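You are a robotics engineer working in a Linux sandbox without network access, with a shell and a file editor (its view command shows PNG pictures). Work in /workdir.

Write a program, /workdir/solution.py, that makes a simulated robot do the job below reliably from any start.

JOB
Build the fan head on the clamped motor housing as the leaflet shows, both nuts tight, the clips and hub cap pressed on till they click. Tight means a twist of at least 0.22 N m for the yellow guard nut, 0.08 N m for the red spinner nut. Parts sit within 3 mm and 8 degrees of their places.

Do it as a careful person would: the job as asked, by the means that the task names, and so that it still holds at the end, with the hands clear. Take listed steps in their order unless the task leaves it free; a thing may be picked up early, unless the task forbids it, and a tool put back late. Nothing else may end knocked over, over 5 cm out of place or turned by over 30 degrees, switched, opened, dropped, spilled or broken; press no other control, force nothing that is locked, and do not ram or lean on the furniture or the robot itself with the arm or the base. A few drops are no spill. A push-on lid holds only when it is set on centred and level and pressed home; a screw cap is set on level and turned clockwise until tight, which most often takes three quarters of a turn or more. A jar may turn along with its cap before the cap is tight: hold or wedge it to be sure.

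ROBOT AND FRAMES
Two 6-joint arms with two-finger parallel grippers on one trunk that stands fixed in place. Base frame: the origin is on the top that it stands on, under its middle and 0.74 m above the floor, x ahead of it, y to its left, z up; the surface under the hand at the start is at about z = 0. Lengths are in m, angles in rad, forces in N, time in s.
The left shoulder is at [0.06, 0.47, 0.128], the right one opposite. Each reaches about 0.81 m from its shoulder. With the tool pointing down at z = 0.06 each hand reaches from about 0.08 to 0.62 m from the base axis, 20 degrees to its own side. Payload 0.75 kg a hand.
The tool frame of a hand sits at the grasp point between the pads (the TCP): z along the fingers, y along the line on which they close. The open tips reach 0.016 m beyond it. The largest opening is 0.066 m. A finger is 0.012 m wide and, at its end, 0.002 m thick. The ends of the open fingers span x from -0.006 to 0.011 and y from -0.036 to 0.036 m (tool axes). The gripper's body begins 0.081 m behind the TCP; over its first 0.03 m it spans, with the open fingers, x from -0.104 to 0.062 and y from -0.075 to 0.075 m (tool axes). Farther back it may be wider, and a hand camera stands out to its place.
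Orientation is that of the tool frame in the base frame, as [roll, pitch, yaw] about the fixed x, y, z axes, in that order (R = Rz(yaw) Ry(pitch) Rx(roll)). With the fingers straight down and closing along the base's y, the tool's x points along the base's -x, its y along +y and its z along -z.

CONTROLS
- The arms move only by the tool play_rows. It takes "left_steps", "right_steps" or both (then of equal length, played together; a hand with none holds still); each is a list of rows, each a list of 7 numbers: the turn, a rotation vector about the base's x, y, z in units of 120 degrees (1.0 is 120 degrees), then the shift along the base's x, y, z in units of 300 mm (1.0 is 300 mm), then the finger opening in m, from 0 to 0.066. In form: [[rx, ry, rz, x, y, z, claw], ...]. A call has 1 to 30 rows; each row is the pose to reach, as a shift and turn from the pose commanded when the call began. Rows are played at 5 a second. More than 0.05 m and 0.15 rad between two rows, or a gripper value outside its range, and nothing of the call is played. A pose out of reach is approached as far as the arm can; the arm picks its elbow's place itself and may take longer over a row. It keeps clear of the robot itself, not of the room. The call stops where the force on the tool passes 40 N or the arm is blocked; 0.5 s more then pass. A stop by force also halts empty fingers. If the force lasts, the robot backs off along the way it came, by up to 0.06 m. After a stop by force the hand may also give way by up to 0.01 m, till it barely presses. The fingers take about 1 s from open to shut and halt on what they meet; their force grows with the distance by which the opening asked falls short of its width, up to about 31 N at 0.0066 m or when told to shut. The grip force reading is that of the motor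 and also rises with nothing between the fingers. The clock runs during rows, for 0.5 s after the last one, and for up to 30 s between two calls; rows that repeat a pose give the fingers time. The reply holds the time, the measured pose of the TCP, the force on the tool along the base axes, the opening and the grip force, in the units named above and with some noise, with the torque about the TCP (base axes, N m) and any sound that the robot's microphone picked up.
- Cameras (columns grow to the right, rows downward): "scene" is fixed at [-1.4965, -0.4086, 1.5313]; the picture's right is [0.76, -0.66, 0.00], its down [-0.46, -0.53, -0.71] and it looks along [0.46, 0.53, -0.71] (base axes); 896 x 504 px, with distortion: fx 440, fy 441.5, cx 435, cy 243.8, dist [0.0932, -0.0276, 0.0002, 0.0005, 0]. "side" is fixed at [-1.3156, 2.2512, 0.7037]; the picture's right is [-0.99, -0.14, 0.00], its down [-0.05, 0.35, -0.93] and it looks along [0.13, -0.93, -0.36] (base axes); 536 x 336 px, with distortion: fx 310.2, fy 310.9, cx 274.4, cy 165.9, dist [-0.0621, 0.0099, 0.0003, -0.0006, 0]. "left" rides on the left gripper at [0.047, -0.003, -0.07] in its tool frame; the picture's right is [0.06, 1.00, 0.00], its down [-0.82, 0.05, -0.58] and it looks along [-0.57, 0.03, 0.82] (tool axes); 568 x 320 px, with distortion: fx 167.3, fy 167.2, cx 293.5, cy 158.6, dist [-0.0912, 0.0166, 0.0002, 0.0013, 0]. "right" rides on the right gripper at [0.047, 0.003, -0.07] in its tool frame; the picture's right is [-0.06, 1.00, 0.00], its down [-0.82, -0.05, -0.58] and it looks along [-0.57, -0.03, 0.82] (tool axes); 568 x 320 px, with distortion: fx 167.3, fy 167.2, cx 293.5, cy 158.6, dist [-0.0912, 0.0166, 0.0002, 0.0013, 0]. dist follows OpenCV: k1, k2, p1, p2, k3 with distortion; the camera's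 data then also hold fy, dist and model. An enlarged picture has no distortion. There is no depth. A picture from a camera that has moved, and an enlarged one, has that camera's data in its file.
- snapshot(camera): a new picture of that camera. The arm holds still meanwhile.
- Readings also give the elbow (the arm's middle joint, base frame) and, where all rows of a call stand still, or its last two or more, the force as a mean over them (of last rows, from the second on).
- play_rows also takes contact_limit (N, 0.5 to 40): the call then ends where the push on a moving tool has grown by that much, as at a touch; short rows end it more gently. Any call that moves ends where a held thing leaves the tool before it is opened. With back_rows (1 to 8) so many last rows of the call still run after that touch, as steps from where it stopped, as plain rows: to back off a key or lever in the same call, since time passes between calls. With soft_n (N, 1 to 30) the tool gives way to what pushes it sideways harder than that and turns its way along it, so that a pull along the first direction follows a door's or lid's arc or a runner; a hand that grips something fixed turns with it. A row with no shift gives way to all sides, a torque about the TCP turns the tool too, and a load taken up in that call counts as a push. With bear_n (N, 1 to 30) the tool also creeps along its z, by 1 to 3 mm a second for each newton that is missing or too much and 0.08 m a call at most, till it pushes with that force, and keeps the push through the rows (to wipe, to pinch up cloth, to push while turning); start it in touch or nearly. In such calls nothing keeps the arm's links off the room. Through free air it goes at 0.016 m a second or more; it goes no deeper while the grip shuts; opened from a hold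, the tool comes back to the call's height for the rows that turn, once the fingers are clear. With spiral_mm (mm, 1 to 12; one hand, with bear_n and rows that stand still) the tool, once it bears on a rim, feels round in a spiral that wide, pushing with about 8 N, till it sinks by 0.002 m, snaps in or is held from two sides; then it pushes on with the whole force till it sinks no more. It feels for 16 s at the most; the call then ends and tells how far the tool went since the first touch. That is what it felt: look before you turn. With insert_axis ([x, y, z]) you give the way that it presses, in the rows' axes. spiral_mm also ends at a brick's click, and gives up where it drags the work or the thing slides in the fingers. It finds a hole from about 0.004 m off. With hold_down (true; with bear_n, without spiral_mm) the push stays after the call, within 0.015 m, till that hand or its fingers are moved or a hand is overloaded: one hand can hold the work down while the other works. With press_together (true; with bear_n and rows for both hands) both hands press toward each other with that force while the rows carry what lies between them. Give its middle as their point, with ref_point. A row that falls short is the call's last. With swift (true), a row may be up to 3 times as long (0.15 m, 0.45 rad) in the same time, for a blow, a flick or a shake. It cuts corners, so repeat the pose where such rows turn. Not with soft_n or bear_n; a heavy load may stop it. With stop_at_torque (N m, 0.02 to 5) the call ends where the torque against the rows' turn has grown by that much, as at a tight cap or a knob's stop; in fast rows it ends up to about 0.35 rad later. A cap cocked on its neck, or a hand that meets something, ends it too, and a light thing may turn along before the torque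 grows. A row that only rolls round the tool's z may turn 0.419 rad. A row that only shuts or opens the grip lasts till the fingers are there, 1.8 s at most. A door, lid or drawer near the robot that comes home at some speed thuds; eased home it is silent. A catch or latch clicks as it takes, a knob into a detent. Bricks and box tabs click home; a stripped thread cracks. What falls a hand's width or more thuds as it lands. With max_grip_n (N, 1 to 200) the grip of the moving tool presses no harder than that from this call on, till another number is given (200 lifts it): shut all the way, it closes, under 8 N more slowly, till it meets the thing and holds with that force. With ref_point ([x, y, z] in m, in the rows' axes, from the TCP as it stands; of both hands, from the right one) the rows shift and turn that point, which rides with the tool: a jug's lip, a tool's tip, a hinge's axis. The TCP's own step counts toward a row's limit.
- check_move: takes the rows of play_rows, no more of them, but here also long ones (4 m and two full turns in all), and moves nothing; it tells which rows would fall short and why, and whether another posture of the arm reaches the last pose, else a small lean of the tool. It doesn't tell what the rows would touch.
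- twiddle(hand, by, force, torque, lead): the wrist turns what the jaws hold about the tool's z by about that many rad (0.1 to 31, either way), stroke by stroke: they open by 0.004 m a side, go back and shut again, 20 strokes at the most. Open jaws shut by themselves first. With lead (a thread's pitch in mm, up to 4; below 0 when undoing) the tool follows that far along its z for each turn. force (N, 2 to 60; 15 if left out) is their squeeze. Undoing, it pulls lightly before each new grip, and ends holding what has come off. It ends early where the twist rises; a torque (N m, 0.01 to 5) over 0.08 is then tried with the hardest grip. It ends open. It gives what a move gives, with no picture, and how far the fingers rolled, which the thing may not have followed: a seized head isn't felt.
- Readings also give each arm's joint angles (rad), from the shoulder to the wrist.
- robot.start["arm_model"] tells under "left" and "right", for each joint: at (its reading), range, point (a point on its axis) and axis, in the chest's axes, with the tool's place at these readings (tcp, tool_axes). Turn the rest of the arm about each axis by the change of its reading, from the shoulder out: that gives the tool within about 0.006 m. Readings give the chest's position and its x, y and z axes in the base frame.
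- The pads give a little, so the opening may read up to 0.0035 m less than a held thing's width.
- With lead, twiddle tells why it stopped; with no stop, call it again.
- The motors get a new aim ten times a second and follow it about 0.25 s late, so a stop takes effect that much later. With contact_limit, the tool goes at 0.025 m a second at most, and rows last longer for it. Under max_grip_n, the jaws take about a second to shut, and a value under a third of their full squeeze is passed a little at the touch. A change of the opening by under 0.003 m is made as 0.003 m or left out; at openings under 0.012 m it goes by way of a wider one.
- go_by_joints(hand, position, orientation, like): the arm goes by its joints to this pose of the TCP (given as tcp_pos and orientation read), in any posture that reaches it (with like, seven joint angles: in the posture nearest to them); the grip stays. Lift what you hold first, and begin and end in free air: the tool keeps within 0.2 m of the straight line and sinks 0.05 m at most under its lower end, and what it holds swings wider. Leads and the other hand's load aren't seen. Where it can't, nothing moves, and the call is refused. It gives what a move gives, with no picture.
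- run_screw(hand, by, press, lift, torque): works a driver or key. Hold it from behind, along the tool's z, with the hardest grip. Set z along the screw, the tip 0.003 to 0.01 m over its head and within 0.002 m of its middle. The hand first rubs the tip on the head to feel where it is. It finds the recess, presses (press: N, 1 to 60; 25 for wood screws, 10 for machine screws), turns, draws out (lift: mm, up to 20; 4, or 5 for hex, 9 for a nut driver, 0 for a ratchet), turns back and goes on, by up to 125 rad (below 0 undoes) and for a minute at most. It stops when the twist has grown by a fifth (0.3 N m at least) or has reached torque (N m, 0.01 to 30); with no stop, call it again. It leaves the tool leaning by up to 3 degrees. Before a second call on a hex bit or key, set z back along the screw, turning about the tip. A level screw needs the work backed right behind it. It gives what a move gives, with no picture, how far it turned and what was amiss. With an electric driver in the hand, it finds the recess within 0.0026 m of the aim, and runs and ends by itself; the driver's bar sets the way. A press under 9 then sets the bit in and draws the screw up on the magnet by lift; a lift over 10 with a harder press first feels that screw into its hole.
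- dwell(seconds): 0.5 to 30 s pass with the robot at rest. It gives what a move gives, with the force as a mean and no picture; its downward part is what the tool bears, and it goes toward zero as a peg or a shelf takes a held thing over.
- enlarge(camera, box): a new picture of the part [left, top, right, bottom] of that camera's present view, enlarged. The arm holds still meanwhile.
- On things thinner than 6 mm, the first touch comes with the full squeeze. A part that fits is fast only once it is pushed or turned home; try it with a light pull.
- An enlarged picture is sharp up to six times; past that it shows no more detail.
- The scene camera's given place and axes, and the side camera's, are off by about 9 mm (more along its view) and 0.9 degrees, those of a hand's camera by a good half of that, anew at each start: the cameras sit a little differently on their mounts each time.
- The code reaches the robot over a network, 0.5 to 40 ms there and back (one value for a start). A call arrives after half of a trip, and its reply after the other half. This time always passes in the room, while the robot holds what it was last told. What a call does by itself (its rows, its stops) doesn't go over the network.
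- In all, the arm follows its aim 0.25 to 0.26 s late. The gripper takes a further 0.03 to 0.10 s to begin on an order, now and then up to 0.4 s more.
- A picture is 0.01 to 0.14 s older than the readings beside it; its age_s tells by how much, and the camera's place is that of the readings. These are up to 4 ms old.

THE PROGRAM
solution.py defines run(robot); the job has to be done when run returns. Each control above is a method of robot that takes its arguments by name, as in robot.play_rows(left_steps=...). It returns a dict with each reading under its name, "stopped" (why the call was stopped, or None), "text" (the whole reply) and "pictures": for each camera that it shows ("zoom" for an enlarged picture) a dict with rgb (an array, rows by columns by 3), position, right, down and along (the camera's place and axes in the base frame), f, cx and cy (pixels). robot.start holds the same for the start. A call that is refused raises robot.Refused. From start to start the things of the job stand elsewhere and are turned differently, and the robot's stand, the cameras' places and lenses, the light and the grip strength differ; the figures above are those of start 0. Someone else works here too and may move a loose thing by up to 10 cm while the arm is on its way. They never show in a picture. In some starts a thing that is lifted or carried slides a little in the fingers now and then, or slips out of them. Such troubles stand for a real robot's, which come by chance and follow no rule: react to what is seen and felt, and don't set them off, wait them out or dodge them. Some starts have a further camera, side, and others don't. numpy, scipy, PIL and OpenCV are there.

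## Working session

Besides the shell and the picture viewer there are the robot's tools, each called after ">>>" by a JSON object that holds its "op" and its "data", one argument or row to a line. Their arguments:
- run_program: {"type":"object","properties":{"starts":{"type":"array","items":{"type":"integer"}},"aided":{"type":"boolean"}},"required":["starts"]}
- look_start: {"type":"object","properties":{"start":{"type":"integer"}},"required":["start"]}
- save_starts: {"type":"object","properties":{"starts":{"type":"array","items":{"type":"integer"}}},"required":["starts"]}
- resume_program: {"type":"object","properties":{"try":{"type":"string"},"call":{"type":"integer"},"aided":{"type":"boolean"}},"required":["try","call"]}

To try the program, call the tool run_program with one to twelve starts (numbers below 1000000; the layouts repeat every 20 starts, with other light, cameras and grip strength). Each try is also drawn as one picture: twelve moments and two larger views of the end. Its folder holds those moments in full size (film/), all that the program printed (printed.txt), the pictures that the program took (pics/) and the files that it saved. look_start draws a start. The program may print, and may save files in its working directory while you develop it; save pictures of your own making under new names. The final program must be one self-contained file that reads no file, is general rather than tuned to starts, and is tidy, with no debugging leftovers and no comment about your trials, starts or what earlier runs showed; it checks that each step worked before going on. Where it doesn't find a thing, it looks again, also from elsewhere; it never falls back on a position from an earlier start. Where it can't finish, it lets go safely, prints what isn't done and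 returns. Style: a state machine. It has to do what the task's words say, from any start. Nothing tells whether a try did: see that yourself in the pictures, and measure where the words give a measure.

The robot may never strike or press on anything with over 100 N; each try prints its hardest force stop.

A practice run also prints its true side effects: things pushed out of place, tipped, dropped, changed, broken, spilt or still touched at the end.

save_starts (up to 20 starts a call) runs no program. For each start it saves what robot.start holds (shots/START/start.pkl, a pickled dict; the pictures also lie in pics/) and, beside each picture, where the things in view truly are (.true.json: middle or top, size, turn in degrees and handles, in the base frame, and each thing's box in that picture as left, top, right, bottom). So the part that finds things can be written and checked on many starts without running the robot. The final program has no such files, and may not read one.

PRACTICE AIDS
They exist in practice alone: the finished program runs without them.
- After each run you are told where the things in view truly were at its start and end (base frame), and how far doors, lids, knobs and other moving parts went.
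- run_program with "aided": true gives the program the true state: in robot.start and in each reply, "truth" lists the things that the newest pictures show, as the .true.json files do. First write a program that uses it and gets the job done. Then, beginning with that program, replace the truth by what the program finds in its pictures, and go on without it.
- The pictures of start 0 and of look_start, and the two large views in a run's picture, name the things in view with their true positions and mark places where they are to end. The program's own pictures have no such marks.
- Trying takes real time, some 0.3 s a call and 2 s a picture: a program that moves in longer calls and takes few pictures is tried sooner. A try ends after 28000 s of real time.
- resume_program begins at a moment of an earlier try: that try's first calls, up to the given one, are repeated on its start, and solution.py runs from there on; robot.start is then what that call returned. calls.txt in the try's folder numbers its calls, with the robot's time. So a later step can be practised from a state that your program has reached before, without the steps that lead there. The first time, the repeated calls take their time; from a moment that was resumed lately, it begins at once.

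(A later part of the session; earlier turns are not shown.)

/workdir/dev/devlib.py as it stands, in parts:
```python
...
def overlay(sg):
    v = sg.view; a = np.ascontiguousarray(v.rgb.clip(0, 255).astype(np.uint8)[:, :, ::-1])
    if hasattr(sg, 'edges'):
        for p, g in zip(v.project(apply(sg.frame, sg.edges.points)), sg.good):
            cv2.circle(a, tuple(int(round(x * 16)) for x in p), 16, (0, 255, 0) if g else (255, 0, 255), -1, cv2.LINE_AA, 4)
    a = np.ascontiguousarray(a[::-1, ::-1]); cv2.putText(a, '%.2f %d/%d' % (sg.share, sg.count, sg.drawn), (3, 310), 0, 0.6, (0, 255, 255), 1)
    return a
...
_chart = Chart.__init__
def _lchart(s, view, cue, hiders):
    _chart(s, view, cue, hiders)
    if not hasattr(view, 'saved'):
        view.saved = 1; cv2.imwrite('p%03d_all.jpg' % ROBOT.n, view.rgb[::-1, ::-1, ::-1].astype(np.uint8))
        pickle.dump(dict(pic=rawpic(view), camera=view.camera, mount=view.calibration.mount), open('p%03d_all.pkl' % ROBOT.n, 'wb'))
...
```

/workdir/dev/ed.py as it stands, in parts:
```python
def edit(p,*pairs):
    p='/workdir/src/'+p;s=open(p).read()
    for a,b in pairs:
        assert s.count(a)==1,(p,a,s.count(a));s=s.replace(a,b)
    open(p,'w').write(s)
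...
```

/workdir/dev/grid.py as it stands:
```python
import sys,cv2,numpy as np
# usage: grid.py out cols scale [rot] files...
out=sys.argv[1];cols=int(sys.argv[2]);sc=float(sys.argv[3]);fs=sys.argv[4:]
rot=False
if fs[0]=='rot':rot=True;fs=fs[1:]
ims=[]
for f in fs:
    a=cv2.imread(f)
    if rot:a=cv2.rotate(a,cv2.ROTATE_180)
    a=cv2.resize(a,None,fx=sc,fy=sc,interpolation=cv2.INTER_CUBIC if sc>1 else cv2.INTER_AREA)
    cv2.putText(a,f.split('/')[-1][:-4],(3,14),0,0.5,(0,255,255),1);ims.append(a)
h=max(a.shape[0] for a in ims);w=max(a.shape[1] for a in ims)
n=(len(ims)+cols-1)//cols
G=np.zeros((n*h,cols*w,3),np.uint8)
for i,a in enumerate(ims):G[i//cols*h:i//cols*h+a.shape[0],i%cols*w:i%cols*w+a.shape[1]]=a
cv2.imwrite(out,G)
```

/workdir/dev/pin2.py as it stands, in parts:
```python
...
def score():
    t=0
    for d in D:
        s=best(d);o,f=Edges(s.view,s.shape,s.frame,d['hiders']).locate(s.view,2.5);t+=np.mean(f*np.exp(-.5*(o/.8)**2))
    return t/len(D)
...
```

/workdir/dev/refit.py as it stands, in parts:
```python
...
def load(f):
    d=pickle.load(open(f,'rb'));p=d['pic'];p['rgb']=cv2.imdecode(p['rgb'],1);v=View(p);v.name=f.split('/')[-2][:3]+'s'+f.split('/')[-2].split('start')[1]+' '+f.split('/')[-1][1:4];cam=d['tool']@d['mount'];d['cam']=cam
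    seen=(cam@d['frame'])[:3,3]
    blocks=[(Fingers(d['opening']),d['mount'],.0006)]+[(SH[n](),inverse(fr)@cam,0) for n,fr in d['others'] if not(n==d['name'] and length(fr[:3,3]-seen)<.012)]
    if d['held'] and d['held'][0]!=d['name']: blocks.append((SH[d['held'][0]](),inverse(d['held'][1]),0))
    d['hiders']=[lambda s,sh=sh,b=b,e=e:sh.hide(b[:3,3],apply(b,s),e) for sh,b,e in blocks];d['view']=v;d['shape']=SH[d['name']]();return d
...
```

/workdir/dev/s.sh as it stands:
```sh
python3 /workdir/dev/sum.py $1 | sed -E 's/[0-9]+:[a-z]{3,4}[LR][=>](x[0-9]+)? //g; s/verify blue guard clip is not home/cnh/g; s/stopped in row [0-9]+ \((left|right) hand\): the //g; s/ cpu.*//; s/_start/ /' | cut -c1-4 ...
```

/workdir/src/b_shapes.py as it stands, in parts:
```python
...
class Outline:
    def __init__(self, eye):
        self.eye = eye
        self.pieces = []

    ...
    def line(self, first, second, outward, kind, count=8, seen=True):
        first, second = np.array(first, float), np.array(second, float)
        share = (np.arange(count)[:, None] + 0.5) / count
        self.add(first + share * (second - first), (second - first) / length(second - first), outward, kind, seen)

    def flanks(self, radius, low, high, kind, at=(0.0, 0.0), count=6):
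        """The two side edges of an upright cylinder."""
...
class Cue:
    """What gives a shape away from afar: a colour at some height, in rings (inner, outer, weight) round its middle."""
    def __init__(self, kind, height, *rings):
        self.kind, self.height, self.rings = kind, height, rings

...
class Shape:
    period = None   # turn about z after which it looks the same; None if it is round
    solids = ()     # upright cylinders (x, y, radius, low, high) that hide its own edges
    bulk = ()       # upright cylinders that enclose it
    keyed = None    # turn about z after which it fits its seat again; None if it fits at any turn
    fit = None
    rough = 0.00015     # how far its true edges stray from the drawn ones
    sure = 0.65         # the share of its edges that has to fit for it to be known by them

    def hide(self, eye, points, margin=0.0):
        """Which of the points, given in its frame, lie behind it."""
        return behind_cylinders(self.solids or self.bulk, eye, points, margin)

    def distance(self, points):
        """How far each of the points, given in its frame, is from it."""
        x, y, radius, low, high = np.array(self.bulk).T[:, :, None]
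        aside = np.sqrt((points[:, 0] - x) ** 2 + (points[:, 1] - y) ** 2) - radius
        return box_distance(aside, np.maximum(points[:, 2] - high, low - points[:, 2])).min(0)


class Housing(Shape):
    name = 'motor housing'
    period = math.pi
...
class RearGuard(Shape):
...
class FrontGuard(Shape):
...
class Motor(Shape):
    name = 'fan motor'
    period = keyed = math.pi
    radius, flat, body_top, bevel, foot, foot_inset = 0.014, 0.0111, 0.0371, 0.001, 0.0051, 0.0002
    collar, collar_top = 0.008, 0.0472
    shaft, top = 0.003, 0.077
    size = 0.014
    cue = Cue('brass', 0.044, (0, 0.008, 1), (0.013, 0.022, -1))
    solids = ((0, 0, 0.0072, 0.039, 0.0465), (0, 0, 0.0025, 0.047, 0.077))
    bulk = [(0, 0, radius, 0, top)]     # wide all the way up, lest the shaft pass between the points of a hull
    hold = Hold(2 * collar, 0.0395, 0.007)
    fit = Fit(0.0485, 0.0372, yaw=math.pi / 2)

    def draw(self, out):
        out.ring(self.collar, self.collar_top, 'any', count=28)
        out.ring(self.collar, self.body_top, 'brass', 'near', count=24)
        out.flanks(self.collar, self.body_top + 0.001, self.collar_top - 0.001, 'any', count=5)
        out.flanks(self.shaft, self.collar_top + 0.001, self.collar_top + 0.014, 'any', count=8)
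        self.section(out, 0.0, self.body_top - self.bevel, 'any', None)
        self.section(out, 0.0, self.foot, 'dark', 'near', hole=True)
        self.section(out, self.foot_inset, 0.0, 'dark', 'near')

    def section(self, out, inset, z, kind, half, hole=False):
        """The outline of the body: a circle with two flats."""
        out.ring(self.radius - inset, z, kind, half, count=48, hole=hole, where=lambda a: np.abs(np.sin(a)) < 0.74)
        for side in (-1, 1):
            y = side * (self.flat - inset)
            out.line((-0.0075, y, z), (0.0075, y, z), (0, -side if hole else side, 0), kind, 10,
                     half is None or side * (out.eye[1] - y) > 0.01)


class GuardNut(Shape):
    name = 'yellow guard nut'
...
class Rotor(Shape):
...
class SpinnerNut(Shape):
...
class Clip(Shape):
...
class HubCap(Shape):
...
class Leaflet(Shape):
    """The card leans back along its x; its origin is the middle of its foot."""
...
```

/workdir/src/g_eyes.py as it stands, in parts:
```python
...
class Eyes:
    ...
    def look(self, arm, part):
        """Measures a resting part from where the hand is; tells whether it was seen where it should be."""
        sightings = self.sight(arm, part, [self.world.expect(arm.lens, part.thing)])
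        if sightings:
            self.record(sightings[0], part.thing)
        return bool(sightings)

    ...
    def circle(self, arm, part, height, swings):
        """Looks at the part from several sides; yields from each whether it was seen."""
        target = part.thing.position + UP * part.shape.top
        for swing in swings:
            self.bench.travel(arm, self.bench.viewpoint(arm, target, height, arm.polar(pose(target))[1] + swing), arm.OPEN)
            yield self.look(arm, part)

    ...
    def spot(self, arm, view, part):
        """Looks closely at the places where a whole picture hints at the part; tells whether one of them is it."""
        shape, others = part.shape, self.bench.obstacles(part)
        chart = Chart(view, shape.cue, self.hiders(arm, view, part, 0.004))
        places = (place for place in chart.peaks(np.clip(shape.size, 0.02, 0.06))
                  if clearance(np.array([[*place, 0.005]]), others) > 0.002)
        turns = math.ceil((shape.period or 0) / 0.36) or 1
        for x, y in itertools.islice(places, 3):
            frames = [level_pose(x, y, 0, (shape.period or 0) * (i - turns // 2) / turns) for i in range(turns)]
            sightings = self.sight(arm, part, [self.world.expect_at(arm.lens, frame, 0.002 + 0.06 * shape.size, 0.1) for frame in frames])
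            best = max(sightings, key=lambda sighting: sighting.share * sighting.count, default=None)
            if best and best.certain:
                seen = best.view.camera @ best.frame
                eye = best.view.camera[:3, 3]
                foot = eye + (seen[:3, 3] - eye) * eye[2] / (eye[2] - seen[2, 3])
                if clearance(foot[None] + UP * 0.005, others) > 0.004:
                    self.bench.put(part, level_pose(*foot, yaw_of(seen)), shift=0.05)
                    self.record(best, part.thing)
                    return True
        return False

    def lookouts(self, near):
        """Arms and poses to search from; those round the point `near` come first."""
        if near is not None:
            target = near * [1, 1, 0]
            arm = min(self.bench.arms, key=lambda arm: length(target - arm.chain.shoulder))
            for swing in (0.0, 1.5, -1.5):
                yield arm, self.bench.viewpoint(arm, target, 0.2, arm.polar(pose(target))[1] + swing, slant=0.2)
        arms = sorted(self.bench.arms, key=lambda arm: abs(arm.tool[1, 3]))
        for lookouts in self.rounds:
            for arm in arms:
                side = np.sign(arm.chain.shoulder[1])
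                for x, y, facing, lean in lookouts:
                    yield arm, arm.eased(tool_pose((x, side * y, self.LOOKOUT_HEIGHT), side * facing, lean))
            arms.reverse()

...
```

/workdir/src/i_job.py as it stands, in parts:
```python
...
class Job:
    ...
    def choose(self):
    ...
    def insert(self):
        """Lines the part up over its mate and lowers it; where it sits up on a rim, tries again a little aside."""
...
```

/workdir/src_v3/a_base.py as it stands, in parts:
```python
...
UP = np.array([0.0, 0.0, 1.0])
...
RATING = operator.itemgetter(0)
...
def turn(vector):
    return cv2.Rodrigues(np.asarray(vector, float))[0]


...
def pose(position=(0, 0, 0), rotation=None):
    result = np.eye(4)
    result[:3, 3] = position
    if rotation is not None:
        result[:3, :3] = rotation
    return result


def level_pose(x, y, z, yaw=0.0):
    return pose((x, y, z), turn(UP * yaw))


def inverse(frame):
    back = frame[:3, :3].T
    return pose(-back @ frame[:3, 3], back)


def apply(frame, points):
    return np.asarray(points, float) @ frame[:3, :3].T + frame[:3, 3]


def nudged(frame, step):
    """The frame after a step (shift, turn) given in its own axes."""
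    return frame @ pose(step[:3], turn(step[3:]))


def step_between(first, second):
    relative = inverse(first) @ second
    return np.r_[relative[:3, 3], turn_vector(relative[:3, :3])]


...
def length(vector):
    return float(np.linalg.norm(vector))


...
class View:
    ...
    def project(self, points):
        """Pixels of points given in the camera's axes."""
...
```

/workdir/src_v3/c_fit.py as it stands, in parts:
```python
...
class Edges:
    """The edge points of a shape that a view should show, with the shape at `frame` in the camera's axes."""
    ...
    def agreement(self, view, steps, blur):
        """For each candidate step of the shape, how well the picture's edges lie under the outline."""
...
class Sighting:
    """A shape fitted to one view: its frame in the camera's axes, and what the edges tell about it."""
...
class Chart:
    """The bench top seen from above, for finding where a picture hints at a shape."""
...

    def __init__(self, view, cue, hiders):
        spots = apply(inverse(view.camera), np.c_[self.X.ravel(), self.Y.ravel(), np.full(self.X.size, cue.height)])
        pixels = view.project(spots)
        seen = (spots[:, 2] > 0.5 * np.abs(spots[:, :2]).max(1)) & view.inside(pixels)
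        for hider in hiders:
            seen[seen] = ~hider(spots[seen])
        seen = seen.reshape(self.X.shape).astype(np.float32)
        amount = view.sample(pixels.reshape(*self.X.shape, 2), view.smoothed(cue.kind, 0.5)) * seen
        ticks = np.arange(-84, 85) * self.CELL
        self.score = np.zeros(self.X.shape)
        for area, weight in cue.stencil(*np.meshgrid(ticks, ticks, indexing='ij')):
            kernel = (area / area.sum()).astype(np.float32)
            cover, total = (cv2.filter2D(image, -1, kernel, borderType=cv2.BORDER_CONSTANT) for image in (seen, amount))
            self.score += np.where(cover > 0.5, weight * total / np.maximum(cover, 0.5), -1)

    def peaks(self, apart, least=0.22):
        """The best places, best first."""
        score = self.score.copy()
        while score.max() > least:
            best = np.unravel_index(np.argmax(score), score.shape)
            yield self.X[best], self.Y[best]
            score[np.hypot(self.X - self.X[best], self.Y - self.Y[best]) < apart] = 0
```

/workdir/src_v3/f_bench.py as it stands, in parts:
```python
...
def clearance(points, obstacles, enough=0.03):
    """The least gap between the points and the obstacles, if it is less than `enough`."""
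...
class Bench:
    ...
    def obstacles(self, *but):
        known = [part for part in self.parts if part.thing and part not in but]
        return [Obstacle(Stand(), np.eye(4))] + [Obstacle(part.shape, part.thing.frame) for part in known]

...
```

View /tmp/g.jpg

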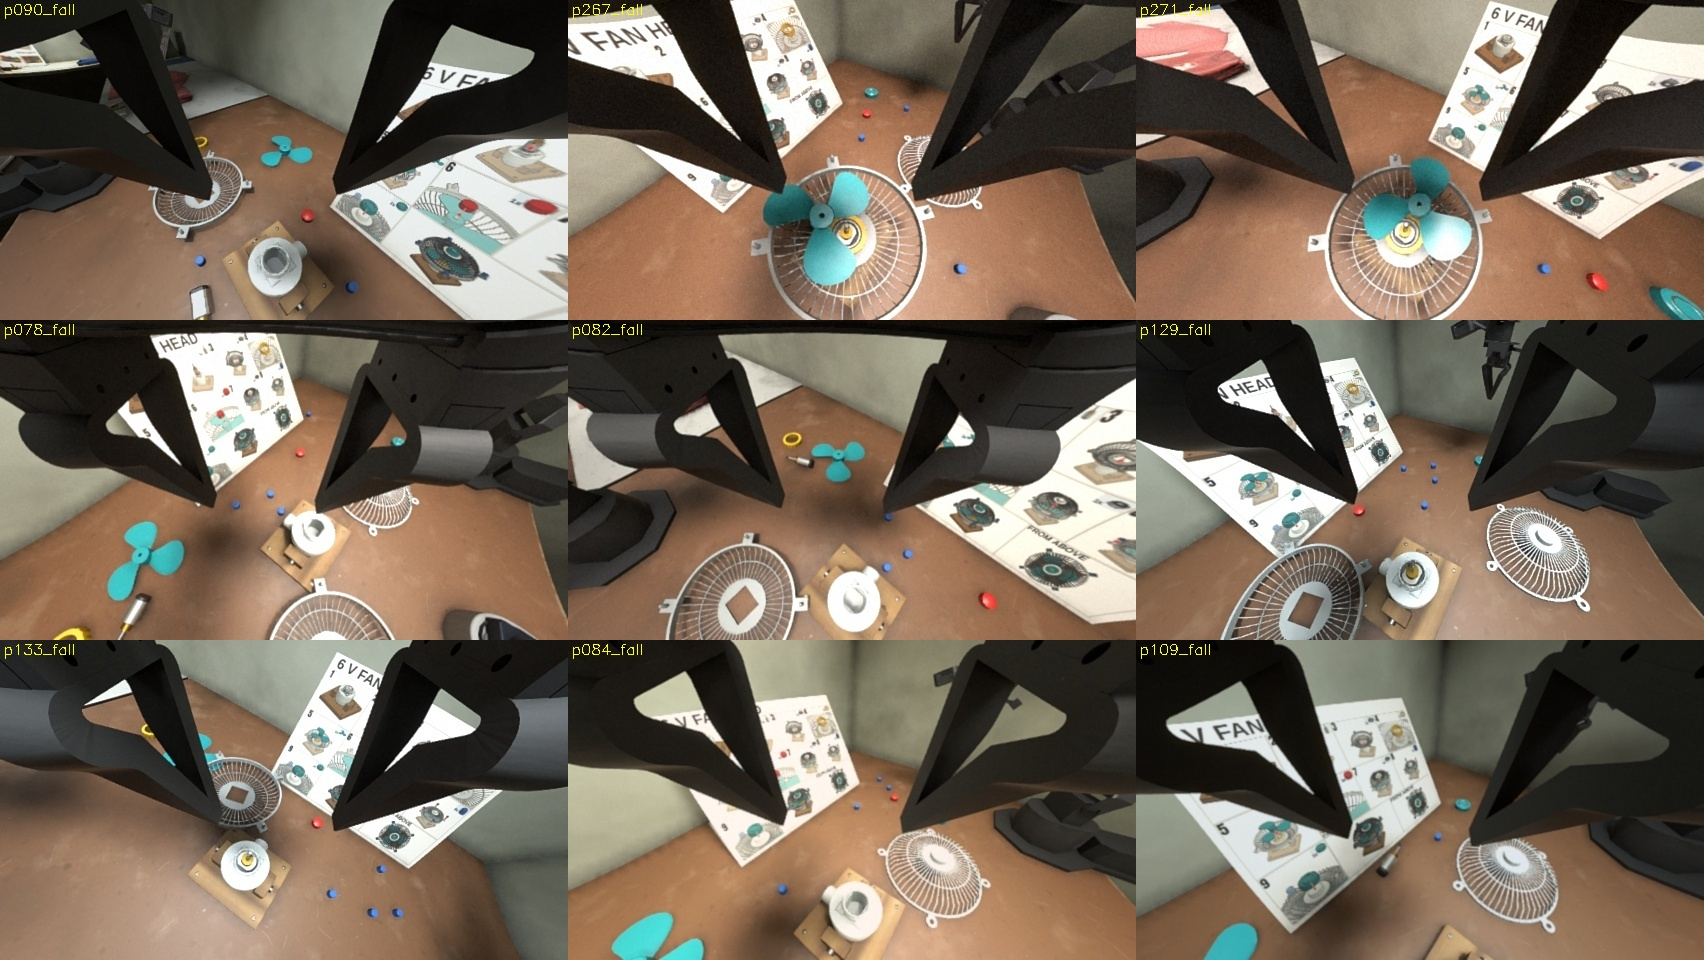

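```bash
cd /workdir; cp -r src src_v4; python3 - <<'E'
import sys; sys.path.insert(0,'/workdir/dev')
from ed import *
edit('c_fit.py',("""    def __init__(self, view, cue, hiders):
        spots = apply(inverse(view.camera), np.c_[self.X.ravel(), self.Y.ravel(), np.full(self.X.size, cue.height)])
""","""    def __init__(self, view, cue, height, hiders):
        spots = apply(inverse(view.camera), np.c_[self.X.ravel(), self.Y.ravel(), np.full(self.X.size, height)])
"""))
edit('g_eyes.py',("Chart(view, shape.cue, self.hiders","Chart(view, shape.cue, shape.cue.height, self.hiders"))
edit('b_shapes.py',("""    sure = 0.65         # the share of its edges that has to fit for it to be known by them

""","""    sure = 0.65         # the share of its edges that has to fit for it to be known by them
    tilts = (0.0, 0.22, 0.45, 0.7)      # at which it may come to rest after a fall

    def turns(self, step=0.36):
        \"\"\"Turns about z that stand for all the ways it can look.\"\"\"
        count = math.ceil((self.period or 0) / step) or 1
        return [(self.period or 0) * (i - count // 2) / count for i in range(count)]

    def attitudes(self):
        for tilt in self.tilts:
            for way in np.linspace(0, 2 * math.pi, 1 + int(22 * math.sin(tilt)), endpoint=False):
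                for spin in self.turns(0.3 if tilt < 1 else 1.6):
                    yield turn(UP * way) @ turn([0, tilt, 0]) @ turn(UP * spin)

"""),
("""    size = 0.014
    cue = Cue('brass'""","""    size, tilts = 0.014, (0.0, 0.3, math.pi / 2)
    cue = Cue('brass'"""),
("""        self.section(out, self.foot_inset, 0.0, 'dark', 'near')
""","""        self.section(out, self.foot_inset, 0.0, 'dark', 'near')
        if out.eye[2] < self.collar_top + 0.6 * length(out.eye[:2]):
            self.side_view(out)

    def side_view(self, out):
        across = np.cross(UP, out.eye) / length(out.eye[:2])
        y = np.clip(across[1] * self.radius, -self.flat, self.flat)
        corner = np.array([math.copysign(math.sqrt(self.radius ** 2 - y ** 2), across[0]), y, 0])
        for side in (-1, 1):
            out.line(side * corner + UP * 0.001, side * corner + UP * (self.body_top - 0.002), side * across, 'any', 16)
        out.flanks(self.shaft, self.collar_top + 0.015, self.top - 0.001, 'any', count=8)
"""),
("    solids = ((0, 0, 0.0072, 0.039, 0.0465), (0, 0, 0.0025, 0.047, 0.077))","    solids = ((0, 0, 0.0072, 0.039, 0.0465), (0, 0, 0.0025, 0.047, 0.077), (0, 0, 0.0102, 0.001, 0.035))"))
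E
sed -i 's/def _lchart(s, view, cue, hiders):/def _lchart(s, view, cue, height, hiders):/; s/_chart(s, view, cue, hiders)$/_chart(s, view, cue, height, hiders)/' dev/devlib.py
cat > dev/fall.py <<'E'
import sys,glob,pickle,time,os
src=''.join(open(f).read() for f in sorted(glob.glob('/workdir/src/*.py')))
exec(src); exec(open('/workdir/dev/devlib.py').read().split('_SG = []')[0])
class _U(pickle.Unpickler):
    def persistent_load(s, p): return None if p == 'robot' else globals()[p[1:]]
SH={s.name:s for s in (Motor(),RearGuard(),FrontGuard(),Rotor(),Housing(),Leaflet(),GuardNut(),SpinnerNut(),Clip(),HubCap())}
class V(View):
    camera=None
def load_all(path):
    d=pickle.load(open(path,'rb')); v=V(d['pic']); v.camera=d['camera']; v.opening=0.066; v.mount=d['mount']; return v
def load_ck(path): return _U(open(path,'rb')).load()[1]
def draw(view, shape, frame, img, col, k):
    e=Edges(view,shape,inverse(view.camera)@frame)
    for p in e.pixels: cv2.circle(img,tuple(int(round((x+.5)*k-.5)) for x in p),1,col,-1)
E
ls runs/048_start{22,26,28,30}/p*_all.pkl | tr '\n' ' ' | sed 's/runs.048_start//g'; ls runs/048_*/ck_fall.pkl; python3 dev/grid.py /tmp/g.jpg 4 0.75 $(ls runs/048_start22/p{09,10,11}*_all.jpg | head -4) $(ls runs/048_start28/p{09,10}*_all.jpg | head -4) $(ls runs/048_start30/p{11,12,13}*_all.jpg | head -4)
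```

```text
22/p005_all.pkl 22/p015_all.pkl 22/p021_all.pkl 22/p055_all.pkl 22/p070_all.pkl 22/p074_all.pkl 22/p098_all.pkl 22/p100_all.pkl 22/p102_all.pkl 22/p104_all.pkl 22/p109_all.pkl 22/p113_all.pkl 22/p118_all.pkl 22/p121_all.pkl 22/p126_all.pkl 22/p129_all.pkl 22/p131_all.pkl 22/p136_all.pkl 22/p138_all.pkl 22/p141_all.pkl 22/p146_all.pkl 22/p150_all.pkl 22/p153_all.pkl 22/p158_all.pkl 22/p163_all.pkl 26/p005_all.pkl 26/p012_all.pkl 26/p046_all.pkl 26/p056_all.pkl 26/p058_all.pkl 26/p062_all.pkl 28/p005_all.pkl 28/p013_all.pkl 28/p047_all.pkl 28/p063_all.pkl 28/p065_all.pkl 28/p067_all.pkl 28/p091_all.pkl 28/p094_all.pkl 28/p097_all.pkl 28/p100_all.pkl 28/p105_all.pkl 28/p110_all.pkl 28/p112_all.pkl 28/p116_all.pkl 28/p120_all.pkl 28/p123_all.pkl 28/p126_all.pkl 28/p131_all.pkl 28/p133_all.pkl 28/p135_all.pkl 28/p140_all.pkl 28/p146_all.pkl 28/p148_all.pkl 28/p151_all.pkl 28/p156_all.pkl 30/p005_all.pkl 30/p013_all.pkl 30/p018_all.pkl 30/p023_all.pkl 30/p056_all.pkl 30/p070_all.pkl 30/p076_all.pkl 30/p080_all.pkl 30/p083_all.pkl 30/p088_all.pkl 30/p090_all.pkl 30/p117_all.pkl 30/p119_all.pkl 30/p124_all.pkl 30/p127_all.pkl 30/p132_all.pkl 30/p134_all.pkl 30/p137_all.pkl 30/p143_all.pkl 30/p148_all.pkl 30/p153_all.pkl 30/p157_all.pkl 30/p159_all.pkl 30/p163_all.pkl 30/p168_all.pkl 30/p173_all.pkl 30/p179_all.pkl 30/p181_all.pkl 30/p183_all.pkl 30/p188_all.pkl runs/048_start20/ck_fall.pkl
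runs/048_start21/ck_fall.pkl
runs/048_start23/ck_fall.pkl
runs/048_start24/ck_fall.pkl
runs/048_start25/ck_fall.pkl
runs/048_start26/ck_fall.pkl
runs/048_start27/ck_fall.pkl
runs/048_start29/ck_fall.pkl
runs/048_start31/ck_fall.pkl
```

View /tmp/g.jpg

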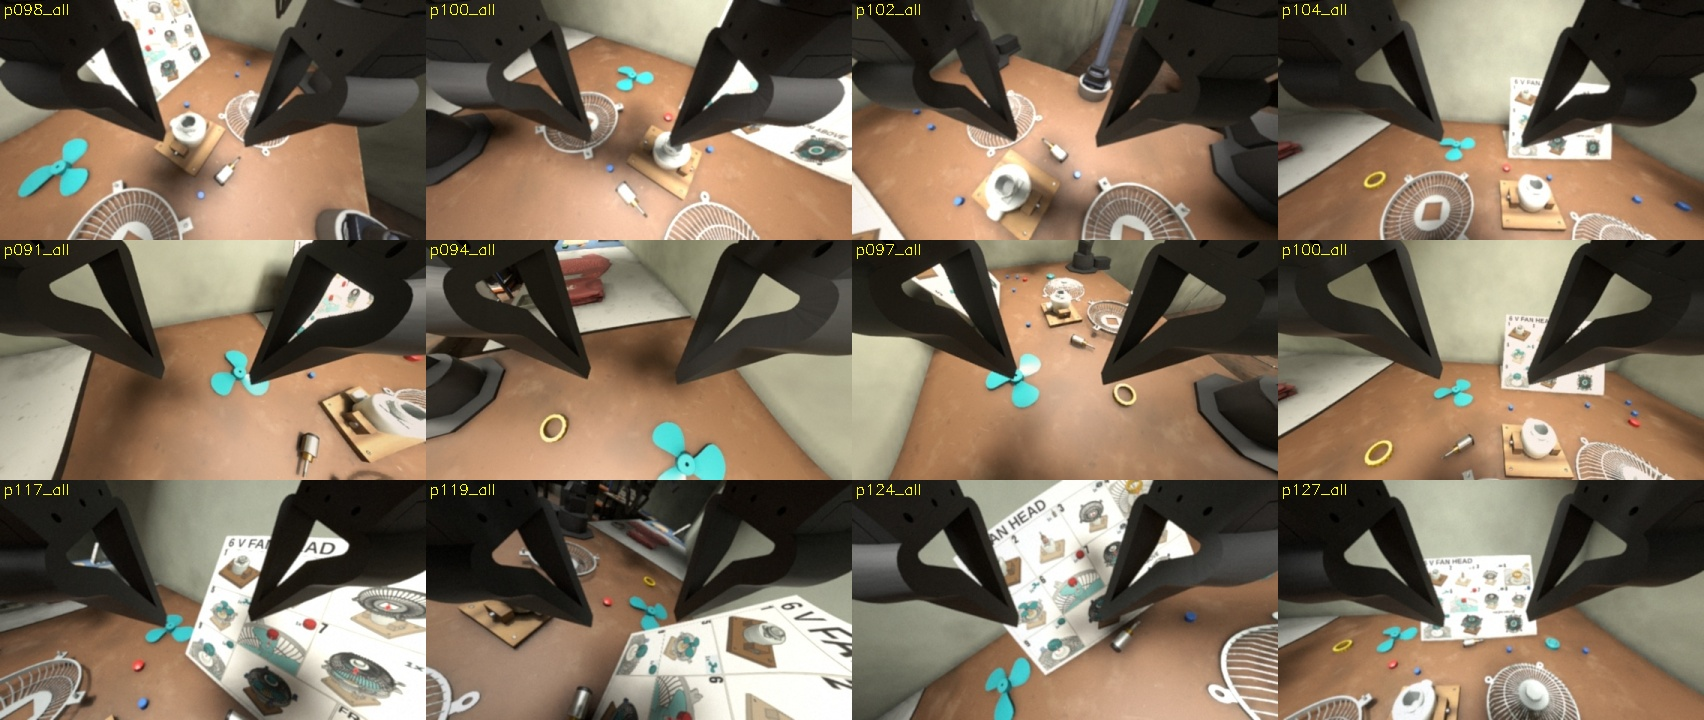

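```bash
cd /workdir; python3 - <<'E'
import sys; sys.path.insert(0,'/workdir/dev')
from ed import *
edit('b_shapes.py',("""    tilts = (0.0, 0.22, 0.45, 0.7)      # at which it may come to rest after a fall
""","""    tilts = (0.0, 0.22, 0.45, 0.7)      # at which it may come to rest after a fall
    fallen_cue = property(operator.attrgetter('cue'))
"""),
("""    solids = ((0, 0, 0.0072, 0.039""","""    fallen_cue = Cue('grey', 0.019, (0, 0.013, 1), (0.026, 0.036, -1))
    solids = ((0, 0, 0.0072, 0.039"""))
edit('g_eyes.py',("""    def lookouts(self, near):""",'''    def askew_guesses(self, arm, view, part):
        """The same for a part that has fallen, and may lie tilted or on top of something."""
        shape, cue, others, camera = part.shape, part.shape.fallen_cue, self.bench.obstacles(part), view.camera
        hiders, stride = self.hiders(arm, view, part), max(shape.size / 14, 0.003)
        shifts = np.array([(x * stride, y * stride, z) for x in range(-5, 6) for y in range(-5, 6) for z in (-0.012, 0, 0.012)])
        places = []
        for height in (0.015, 0.05, 0.085, 0.12):
            chart = Chart(view, cue, height, self.hiders(arm, view, part, 0.004))
            hints = (np.array([x, y, height]) for x, y in chart.peaks(0.05) if length([x, y] - part.last_seen[:2]) < 0.3)
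            for hint in itertools.islice((hint for hint in hints if height < 0.02 or clearance(hint[None], others, 1) < shape.size), 3):
                blur, rated = 0.6 * stride * view.focal[0] / length(hint - camera[:3, 3]), []
                for attitude in shape.attitudes():
                    frame = pose(hint, attitude) @ pose(-UP * cue.height)
                    edges = Edges(view, shape, inverse(camera) @ frame, hiders)
                    if len(edges) > 0.4 * edges.drawn and apply(frame, edges.points)[:, 2].min() > -0.015:
                        steps = np.c_[shifts @ attitude, 0 * shifts]
                        scores = edges.agreement(view, steps, max(blur, 1.0))
                        rated.append((scores.max(), nudged(frame, steps[scores.argmax()])))
                places += [sorted(rated, key=RATING, reverse=True)[:8]] * bool(rated)
        return sorted(places, key=lambda rated: -rated[0][0])

    def lookouts(self, near):'''))
E
cat > dev/fall1.py <<'E'
exec(open('/workdir/dev/fall.py').read())
def test(ck, name, paths, truth, tag, views=None, last=None):
    j=load_ck(ck)
    if isinstance(j,tuple): j,fr,vs=j; views=[v[0] for v in vs]; last=fr[:3,3]
    else: views=[load_all(p) for p in paths]
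    part=[p for p in j.parts if p.shape.name==name][0]; part.thing=None; part.last_seen=np.array(truth if last is None else last)
    ims=[]
    for v in views:
        v.rgb=v.rgb.astype(np.float32)
        arm=j.bench.arms[0]; arm.held=None
        if isinstance(v,V):
            arm=min(j.bench.arms,key=lambda a:length(a.calibration.mount-v.mount)); arm.held=None
        else: arm=[a for a in j.bench.arms if a.calibration is v.calibration][0]
        t=time.time(); res=j.eyes.askew_guesses(arm,v,part)
        print(tag,'%.1fs'%(time.time()-t),' | '.join('%.2f d%.0f t%.1f'%(r[0][0],1e3*length(apply(r[0][1],UP*part.shape.top/2)-truth),math.acos(r[0][1][2,2])) for r in res[:6]))
        k=2;img=cv2.resize(np.ascontiguousarray(v.rgb[:,:,::-1].astype(np.uint8)),None,fx=k,fy=k,interpolation=cv2.INTER_CUBIC)
        for r,c in zip(res[:2][::-1],((255,0,255),(0,255,0))[-len(res[:2]):]): draw(v,part.shape,r[0][1],img,c,k)
        px=v.project(apply(inverse(v.camera),truth))*k; x,y=int(np.clip(px[0]-210,0,1136-420)),int(np.clip(px[1]-160,0,640-320))
        cv2.imwrite('/tmp/f_%s_%d.jpg'%(tag,len(ims)),img[y:y+320,x:x+420][::-1,::-1]); ims.append(0)
R='/workdir/runs/'
if __name__=='__main__':
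    os.system('rm -f /tmp/f_*.jpg')
    P=lambda r,ns:[R+r+'/p%03d_all.pkl'%n for n in ns]
    ck=lambda r:sorted(glob.glob(R+r+'/ck_*choose.pkl'))[-1]
    test(ck('048_start22'),'fan motor',P('048_start22',(98,100,102)),(0.246,-0.005,0.011),'m22')
    test(ck('048_start28'),'fan motor',P('048_start28',(91,97,100)),(0.347,0.156,0.014),'m28')
    test(ck('048_start30'),'fan motor',P('048_start30',(119,124,127)),(0.513,-0.072,0.014),'m30')
    test(R+'048_start26/ck_fall.pkl','fan motor',[],(0.449,0.322,0.014),'m26')
    test(R+'048_start24/ck_fall.pkl','teal rotor',[],(0.347,0.041,0.099),'t24')
    test(R+'048_start27/ck_fall.pkl','grey rear guard',[],(0.435,0.092,0.025),'r27')
    test(R+'047_start142/ck_389_choose.pkl','white front guard',P('047_start142',(396,401,406)),(0.355,-0.014,0.127),'f142')
E
python3 dev/fall1.py; python3 dev/grid.py /tmp/g.jpg 6 0.7 /tmp/f_*.jpg
```

```text
m22 7.9s 0.80 d249 t1.6 | 0.56 d202 t0.3 | 0.55 d149 t0.3 | 0.49 d214 t1.6 | 0.48 d231 t1.6 | 0.46 d220 t1.6
m22 6.4s 0.58 d281 t1.6 | 0.56 d163 t1.6 | 0.54 d149 t0.0 | 0.53 d232 t1.6 | 0.47 d172 t1.6 | 0.40 d173 t1.6
m22 9.2s 0.76 d233 t1.6 | 0.64 d138 t0.3 | 0.61 d160 t0.3 | 0.59 d226 t1.6 | 0.53 d168 t0.3 | 0.52 d213 t1.6
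m28 6.3s 0.64 d3 t1.6 | 0.61 d118 t1.6 | 0.60 d160 t1.6 | 0.56 d175 t1.6 | 0.47 d170 t0.3 | 0.46 d238 t1.6
m28 6.0s 0.75 d118 t1.6 | 0.62 d158 t1.6 | 0.60 d242 t1.6 | 0.56 d33 t0.3 | 0.45 d191 t1.6
m28 8.1s 0.66 d77 t0.3 | 0.65 d102 t0.3 | 0.60 d12 t1.6 | 0.58 d289 t1.6 | 0.44 d192 t0.3 | 0.44 d267 t0.3
m30 3.5s 0.59 d311 t1.6 | 0.56 d215 t1.6 | 0.55 d257 t1.6
m30 4.3s 0.75 d25 t0.3 | 0.53 d204 t1.6 | 0.52 d205 t1.6 | 0.49 d145 t0.3
m30 7.6s 0.65 d153 t0.3 | 0.55 d236 t1.6 | 0.53 d251 t1.6 | 0.53 d222 t0.3 | 0.45 d232 t0.3 | 0.44 d278 t0.3
m26 7.5s 0.64 d297 t0.3 | 0.63 d301 t0.3 | 0.61 d387 t0.3 | 0.58 d23 t0.0 | 0.53 d269 t1.6 | 0.52 d326 t0.0
m26 8.1s 0.65 d310 t0.3 | 0.61 d13 t0.3 | 0.58 d393 t0.3 | 0.55 d311 t0.3 | 0.55 d312 t1.6 | 0.54 d410 t1.6
m26 8.2s 0.76 d282 t0.3 | 0.71 d325 t0.3 | 0.57 d217 t0.3 | 0.56 d317 t1.6 | 0.47 d412 t0.3 | 0.47 d559 t1.6
t24 15.4s 0.93 d12 t0.2 | 0.90 d12 t0.2 | 0.76 d42 t0.5 | 0.59 d104 t0.2 | 0.54 d25 t0.2 | 0.54 d15 t0.7
t24 14.5s 0.83 d14 t0.2 | 0.81 d16 t0.2 | 0.70 d55 t0.7 | 0.52 d13 t0.7 | 0.50 d104 t0.5 | 0.42 d57 t0.2
t24 15.0s 0.95 d17 t0.2 | 0.94 d14 t0.2 | 0.94 d15 t0.2 | 0.77 d13 t0.2 | 0.75 d52 t0.7 | 0.47 d99 t0.7
r27 11.8s 0.49 d21 t0.0 | 0.36 d403 t0.2 | 0.29 d186 t0.7 | 0.28 d291 t0.7 | 0.28 d180 t0.2 | 0.28 d91 t0.5
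r27 11.8s 0.50 d23 t0.0 | 0.43 d8 t0.0 | 0.40 d20 t0.2 | 0.32 d315 t0.5 | 0.27 d78 t0.5 | 0.26 d167 t0.2
r27 11.3s 0.24 d390 t0.2 | 0.24 d311 t0.7 | 0.23 d411 t0.5 | 0.21 d298 t0.5 | 0.20 d341 t0.5 | 0.20 d394 t0.7
f142 10.7s 0.59 d47 t0.7 | 0.57 d125 t0.7 | 0.42 d113 t0.5 | 0.40 d206 t0.5 | 0.40 d183 t0.7 | 0.40 d87 t0.7
f142 10.5s 0.50 d131 t0.5 | 0.46 d88 t0.7 | 0.44 d58 t0.7 | 0.44 d42 t0.7 | 0.41 d74 t0.7 | 0.38 d120 t0.7
f142 8.4s 0.54 d65 t0.7 | 0.46 d212 t0.5 | 0.42 d245 t0.5 | 0.41 d64 t0.7 | 0.40 d217 t0.5 | 0.40 d338 t0.5
```

View /tmp/g.jpg

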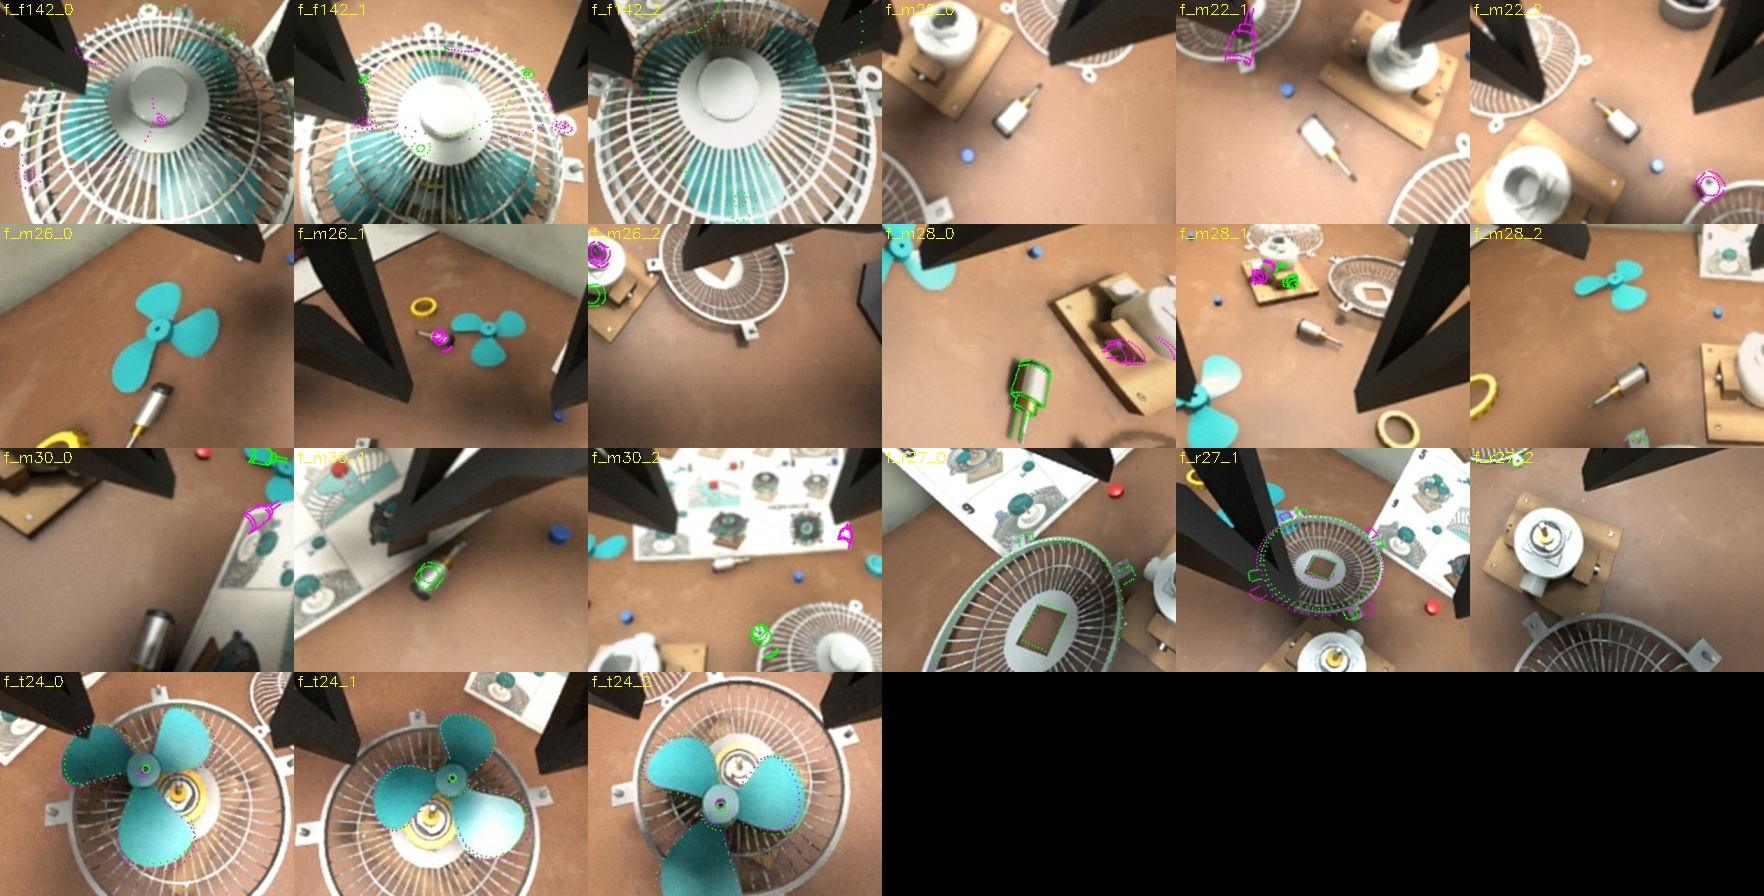

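```bash
cd /workdir; cat > dev/fall2.py <<'E'
exec(open('/workdir/dev/fall.py').read())
R='/workdir/runs/'
P=lambda r,ns:[R+r+'/p%03d_all.pkl'%n for n in ns]
ck=lambda r:sorted(glob.glob(R+r+'/ck_*choose.pkl'))[-1]
def test(ck, name, paths, truth, tag, h, cues):
    j=load_ck(ck)
    if isinstance(j,tuple): j,fr,vs=j; views=[v[0] for v in vs]
    else: views=[load_all(p) for p in paths]
    part=[p for p in j.parts if p.shape.name==name][0]; part.thing=None
    for a in j.bench.arms: a.held=None
    others=j.bench.obstacles(part)
    for v in views:
        v.rgb=v.rgb.astype(np.float32); arm=j.bench.arms[0]
        out=[]
        for cue in cues:
            c=Chart(v,cue,h,j.eyes.hiders(arm,v,part,0.004))
            pk=[p for p in itertools.islice(c.peaks(0.04,0.1),40) if h>0.03 or clearance(np.array([[*p,h]]),others)>0.002]
            d=[length(np.array(p)-truth[:2]) for p in pk]
            near=c.score[np.hypot(c.X-truth[0],c.Y-truth[1])<0.02].max()
            r=[i for i,x in enumerate(d) if x<0.03]
            out.append('rank %s s %.2f d %s'%(r[0] if r else '-',near,'%.0f'%(1e3*d[r[0]]) if r else '-'))
        print(tag,' | '.join(out))
C=[Cue('grey',0,(0,0.013,1),(0.026,0.036,-1)),Cue('grey',0,(0,0.014,1.5),(0.028,0.04,-1.5)),Cue('pale',0,(0,0.013,1),(0.026,0.036,-1)),Cue('dark',0,(0,0.01,1),(0.026,0.036,-1))]
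test(ck('048_start22'),'fan motor',P('048_start22',(98,100,102,109,121)),(0.246,-0.005,0.011),'m22',0.015,C)
test(ck('048_start28'),'fan motor',P('048_start28',(91,97,100,105,110)),(0.347,0.156,0.014),'m28',0.015,C)
test(ck('048_start30'),'fan motor',P('048_start30',(119,124,127)),(0.513,-0.072,0.014),'m30',0.015,C)
test(R+'048_start26/ck_fall.pkl','fan motor',[],(0.449,0.322,0.014),'m26',0.015,C)
C=[FrontGuard.cue,Cue('grey',0,(0,0.025,0.3),(0.026,0.094,1.0),(0.106,0.125,-1.3))]
test(R+'047_start142/ck_389_choose.pkl','white front guard',P('047_start142',(396,401,406,411,424,443)),(0.355,-0.014,0.127),'f142',0.12,C)
E
python3 dev/fall2.py
```

```text
m22 rank 16 s 0.49 d 26 | rank 15 s 0.74 d 26 | rank 12 s 0.49 d 26 | rank - s 0.09 d -
m22 rank 13 s 0.43 d 26 | rank 12 s 0.67 d 26 | rank 8 s 0.43 d 26 | rank - s 0.08 d -
m22 rank 8 s 0.51 d 24 | rank 8 s 0.76 d 24 | rank 8 s 0.51 d 24 | rank - s 0.15 d -
m22 rank 1 s 0.65 d 23 | rank 1 s 0.96 d 23 | rank 1 s 0.67 d 17 | rank - s 0.13 d -
m22 rank - s -2.00 d - | rank - s -2.00 d - | rank - s -2.00 d - | rank - s -2.00 d -
m28 rank 15 s 0.60 d 30 | rank - s 0.86 d - | rank 0 s 0.63 d 26 | rank 7 s 0.95 d 22
m28 rank 7 s 0.62 d 26 | rank 6 s 0.91 d 26 | rank 3 s 0.65 d 26 | rank - s 0.63 d -
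m28 rank 1 s 0.76 d 28 | rank 1 s 1.12 d 28 | rank 1 s 0.76 d 28 | rank - s 0.22 d -
m28 rank 1 s 0.66 d 28 | rank 1 s 0.96 d 28 | rank 1 s 0.66 d 28 | rank 23 s 0.20 d 12
m28 rank 4 s 0.52 d 28 | rank 8 s 0.75 d 28 | rank 2 s 0.53 d 28 | rank 20 s 0.50 d 13
m30 rank - s 0.33 d - | rank - s 0.53 d - | rank - s 0.28 d - | rank 8 s 0.60 d 26
m30 rank 1 s 0.76 d 20 | rank 2 s 1.13 d 20 | rank 0 s 0.79 d 18 | rank 4 s 0.30 d 19
m30 rank 12 s 0.47 d 28 | rank 11 s 0.77 d 27 | rank 10 s 0.47 d 28 | rank 16 s 0.24 d 29
m26 rank 0 s 0.76 d 8 | rank 2 s 1.10 d 6 | rank 0 s 0.86 d 9 | rank 15 s 0.20 d 28
m26 rank 1 s 0.76 d 8 | rank 1 s 1.10 d 8 | rank 0 s 0.85 d 9 | rank - s 0.28 d -
m26 rank - s -2.00 d - | rank - s -2.00 d - | rank - s -2.00 d - | rank - s -2.00 d -
f142 rank 1 s 0.78 d 6 | rank 0 s 0.93 d 6
f142 rank 0 s 0.76 d 6 | rank 0 s 0.92 d 6
f142 rank 0 s 0.66 d 9 | rank 0 s 0.79 d 6
f142 rank 2 s 0.79 d 9 | rank 0 s 0.82 d 10
f142 rank 0 s 0.81 d 9 | rank 0 s 0.89 d 13
f142 rank 0 s 0.90 d 6 | rank 0 s 0.97 d 6
```

```bash
cd /workdir; cat > dev/fall3.py <<'E'
exec(open('/workdir/dev/fall.py').read())
R='/workdir/runs/047_start142/'
j=load_ck(R+'ck_389_choose.pkl'); part=j.front; arm=j.bench.arms[1]; arm.held=None
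off=j.housing.thing.position-[0.36,-0.02,0]; print(off)
fr=level_pose(0.355+off[0],-0.014+off[1],0.1015,math.radians(-76))
for i,n in enumerate((396,401,406,411,424,443)):
    v=load_all(R+'p%03d_all.pkl'%n); h=j.eyes.hiders(arm,v,part)
    f=inverse(v.camera)@fr; e=Edges(v,part.shape,f,h)
    sh=np.array([(x,y,z,0,0,0) for x in np.arange(-.012,.013,.002) for y in np.arange(-.012,.013,.002) for z in (0,)])
    s=Sighting(v,part.shape,f,np.diag([.004,.004,.004,.05,.05,.1])**2,h)
    print(n,len(e),e.drawn,[round(e.agreement(v,sh,b).max(),2) for b in (1,2,3,4,6)],'%.2f'%s.share,step_between(f,s.frame)*1e3, length(f[:3,3]))
    cv2.imwrite('/tmp/h%d.jpg'%i,overlay(s))
for i,n in enumerate((390,392,394)):
    d=pickle.load(open(glob.glob(R+'s%03d_*.pkl'%n)[0],'rb')); d['pic']['rgb']=cv2.imdecode(d['pic']['rgb'],1); v=V(d['pic']); v.camera=d['tool']@d['mount']; v.opening=d['opening']
    h=j.eyes.hiders(arm,v,part); f=inverse(v.camera)@fr
    s=Sighting(v,part.shape,f,np.diag([.004,.004,.004,.05,.05,.1])**2,h); print(n,'%.2f'%s.share,s.count,s.drawn,step_between(f,s.frame)*1e3)
    cv2.imwrite('/tmp/h%d.jpg'%(i+6),overlay(s))
E
python3 dev/fall3.py; python3 dev/grid.py /tmp/g.jpg 3 1.0 /tmp/h?.jpg
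```

```text
[ 0. -0. -0.]
396 102 145 [np.float64(0.67), np.float64(0.62), np.float64(0.5), np.float64(0.37), np.float64(0.25)] 0.91 [-0.2 -0.2 -1.2 -0.3  0.  -6.3] 0.17980355148079133
401 105 146 [np.float64(0.66), np.float64(0.63), np.float64(0.49), np.float64(0.35), np.float64(0.26)] 0.87 [-0.7  0.  -0.7 -2.5 -2.6 -5.1] 0.1862590125097738
406 100 147 [np.float64(0.78), np.float64(0.75), np.float64(0.61), np.float64(0.41), np.float64(0.25)] 0.92 [-0.4 -0.4 -1.  -0.1 -1.  -5.1] 0.17778403357721012
411 102 136 [np.float64(0.53), np.float64(0.48), np.float64(0.44), np.float64(0.34), np.float64(0.31)] 0.68 [ 0.  -0.  -1.3  4.3  4.1 -3. ] 0.2752335957608899
424 136 141 [np.float64(0.72), np.float64(0.58), np.float64(0.41), np.float64(0.31), np.float64(0.29)] 0.90 [ 0.4 -0.3 -0.7 -3.9 -0.1 -5.6] 0.27829164409072854
443 131 146 [np.float64(0.51), np.float64(0.45), np.float64(0.36), np.float64(0.36), np.float64(0.36)] 0.77 [-1.8 -0.9 -0.3 -6.4 -2.5 -4.5] 0.3085686544893402
390 0.96 107 159 [-0.5 -0.1 -1.  -1.5  0.2 -5.5]
392 0.96 115 150 [-0.2 -0.1 -1.  -3.  -0.3 -5.8]
394 0.91 94 152 [-0.2 -0.2 -0.9 -1.5 -1.  -5.7]
```

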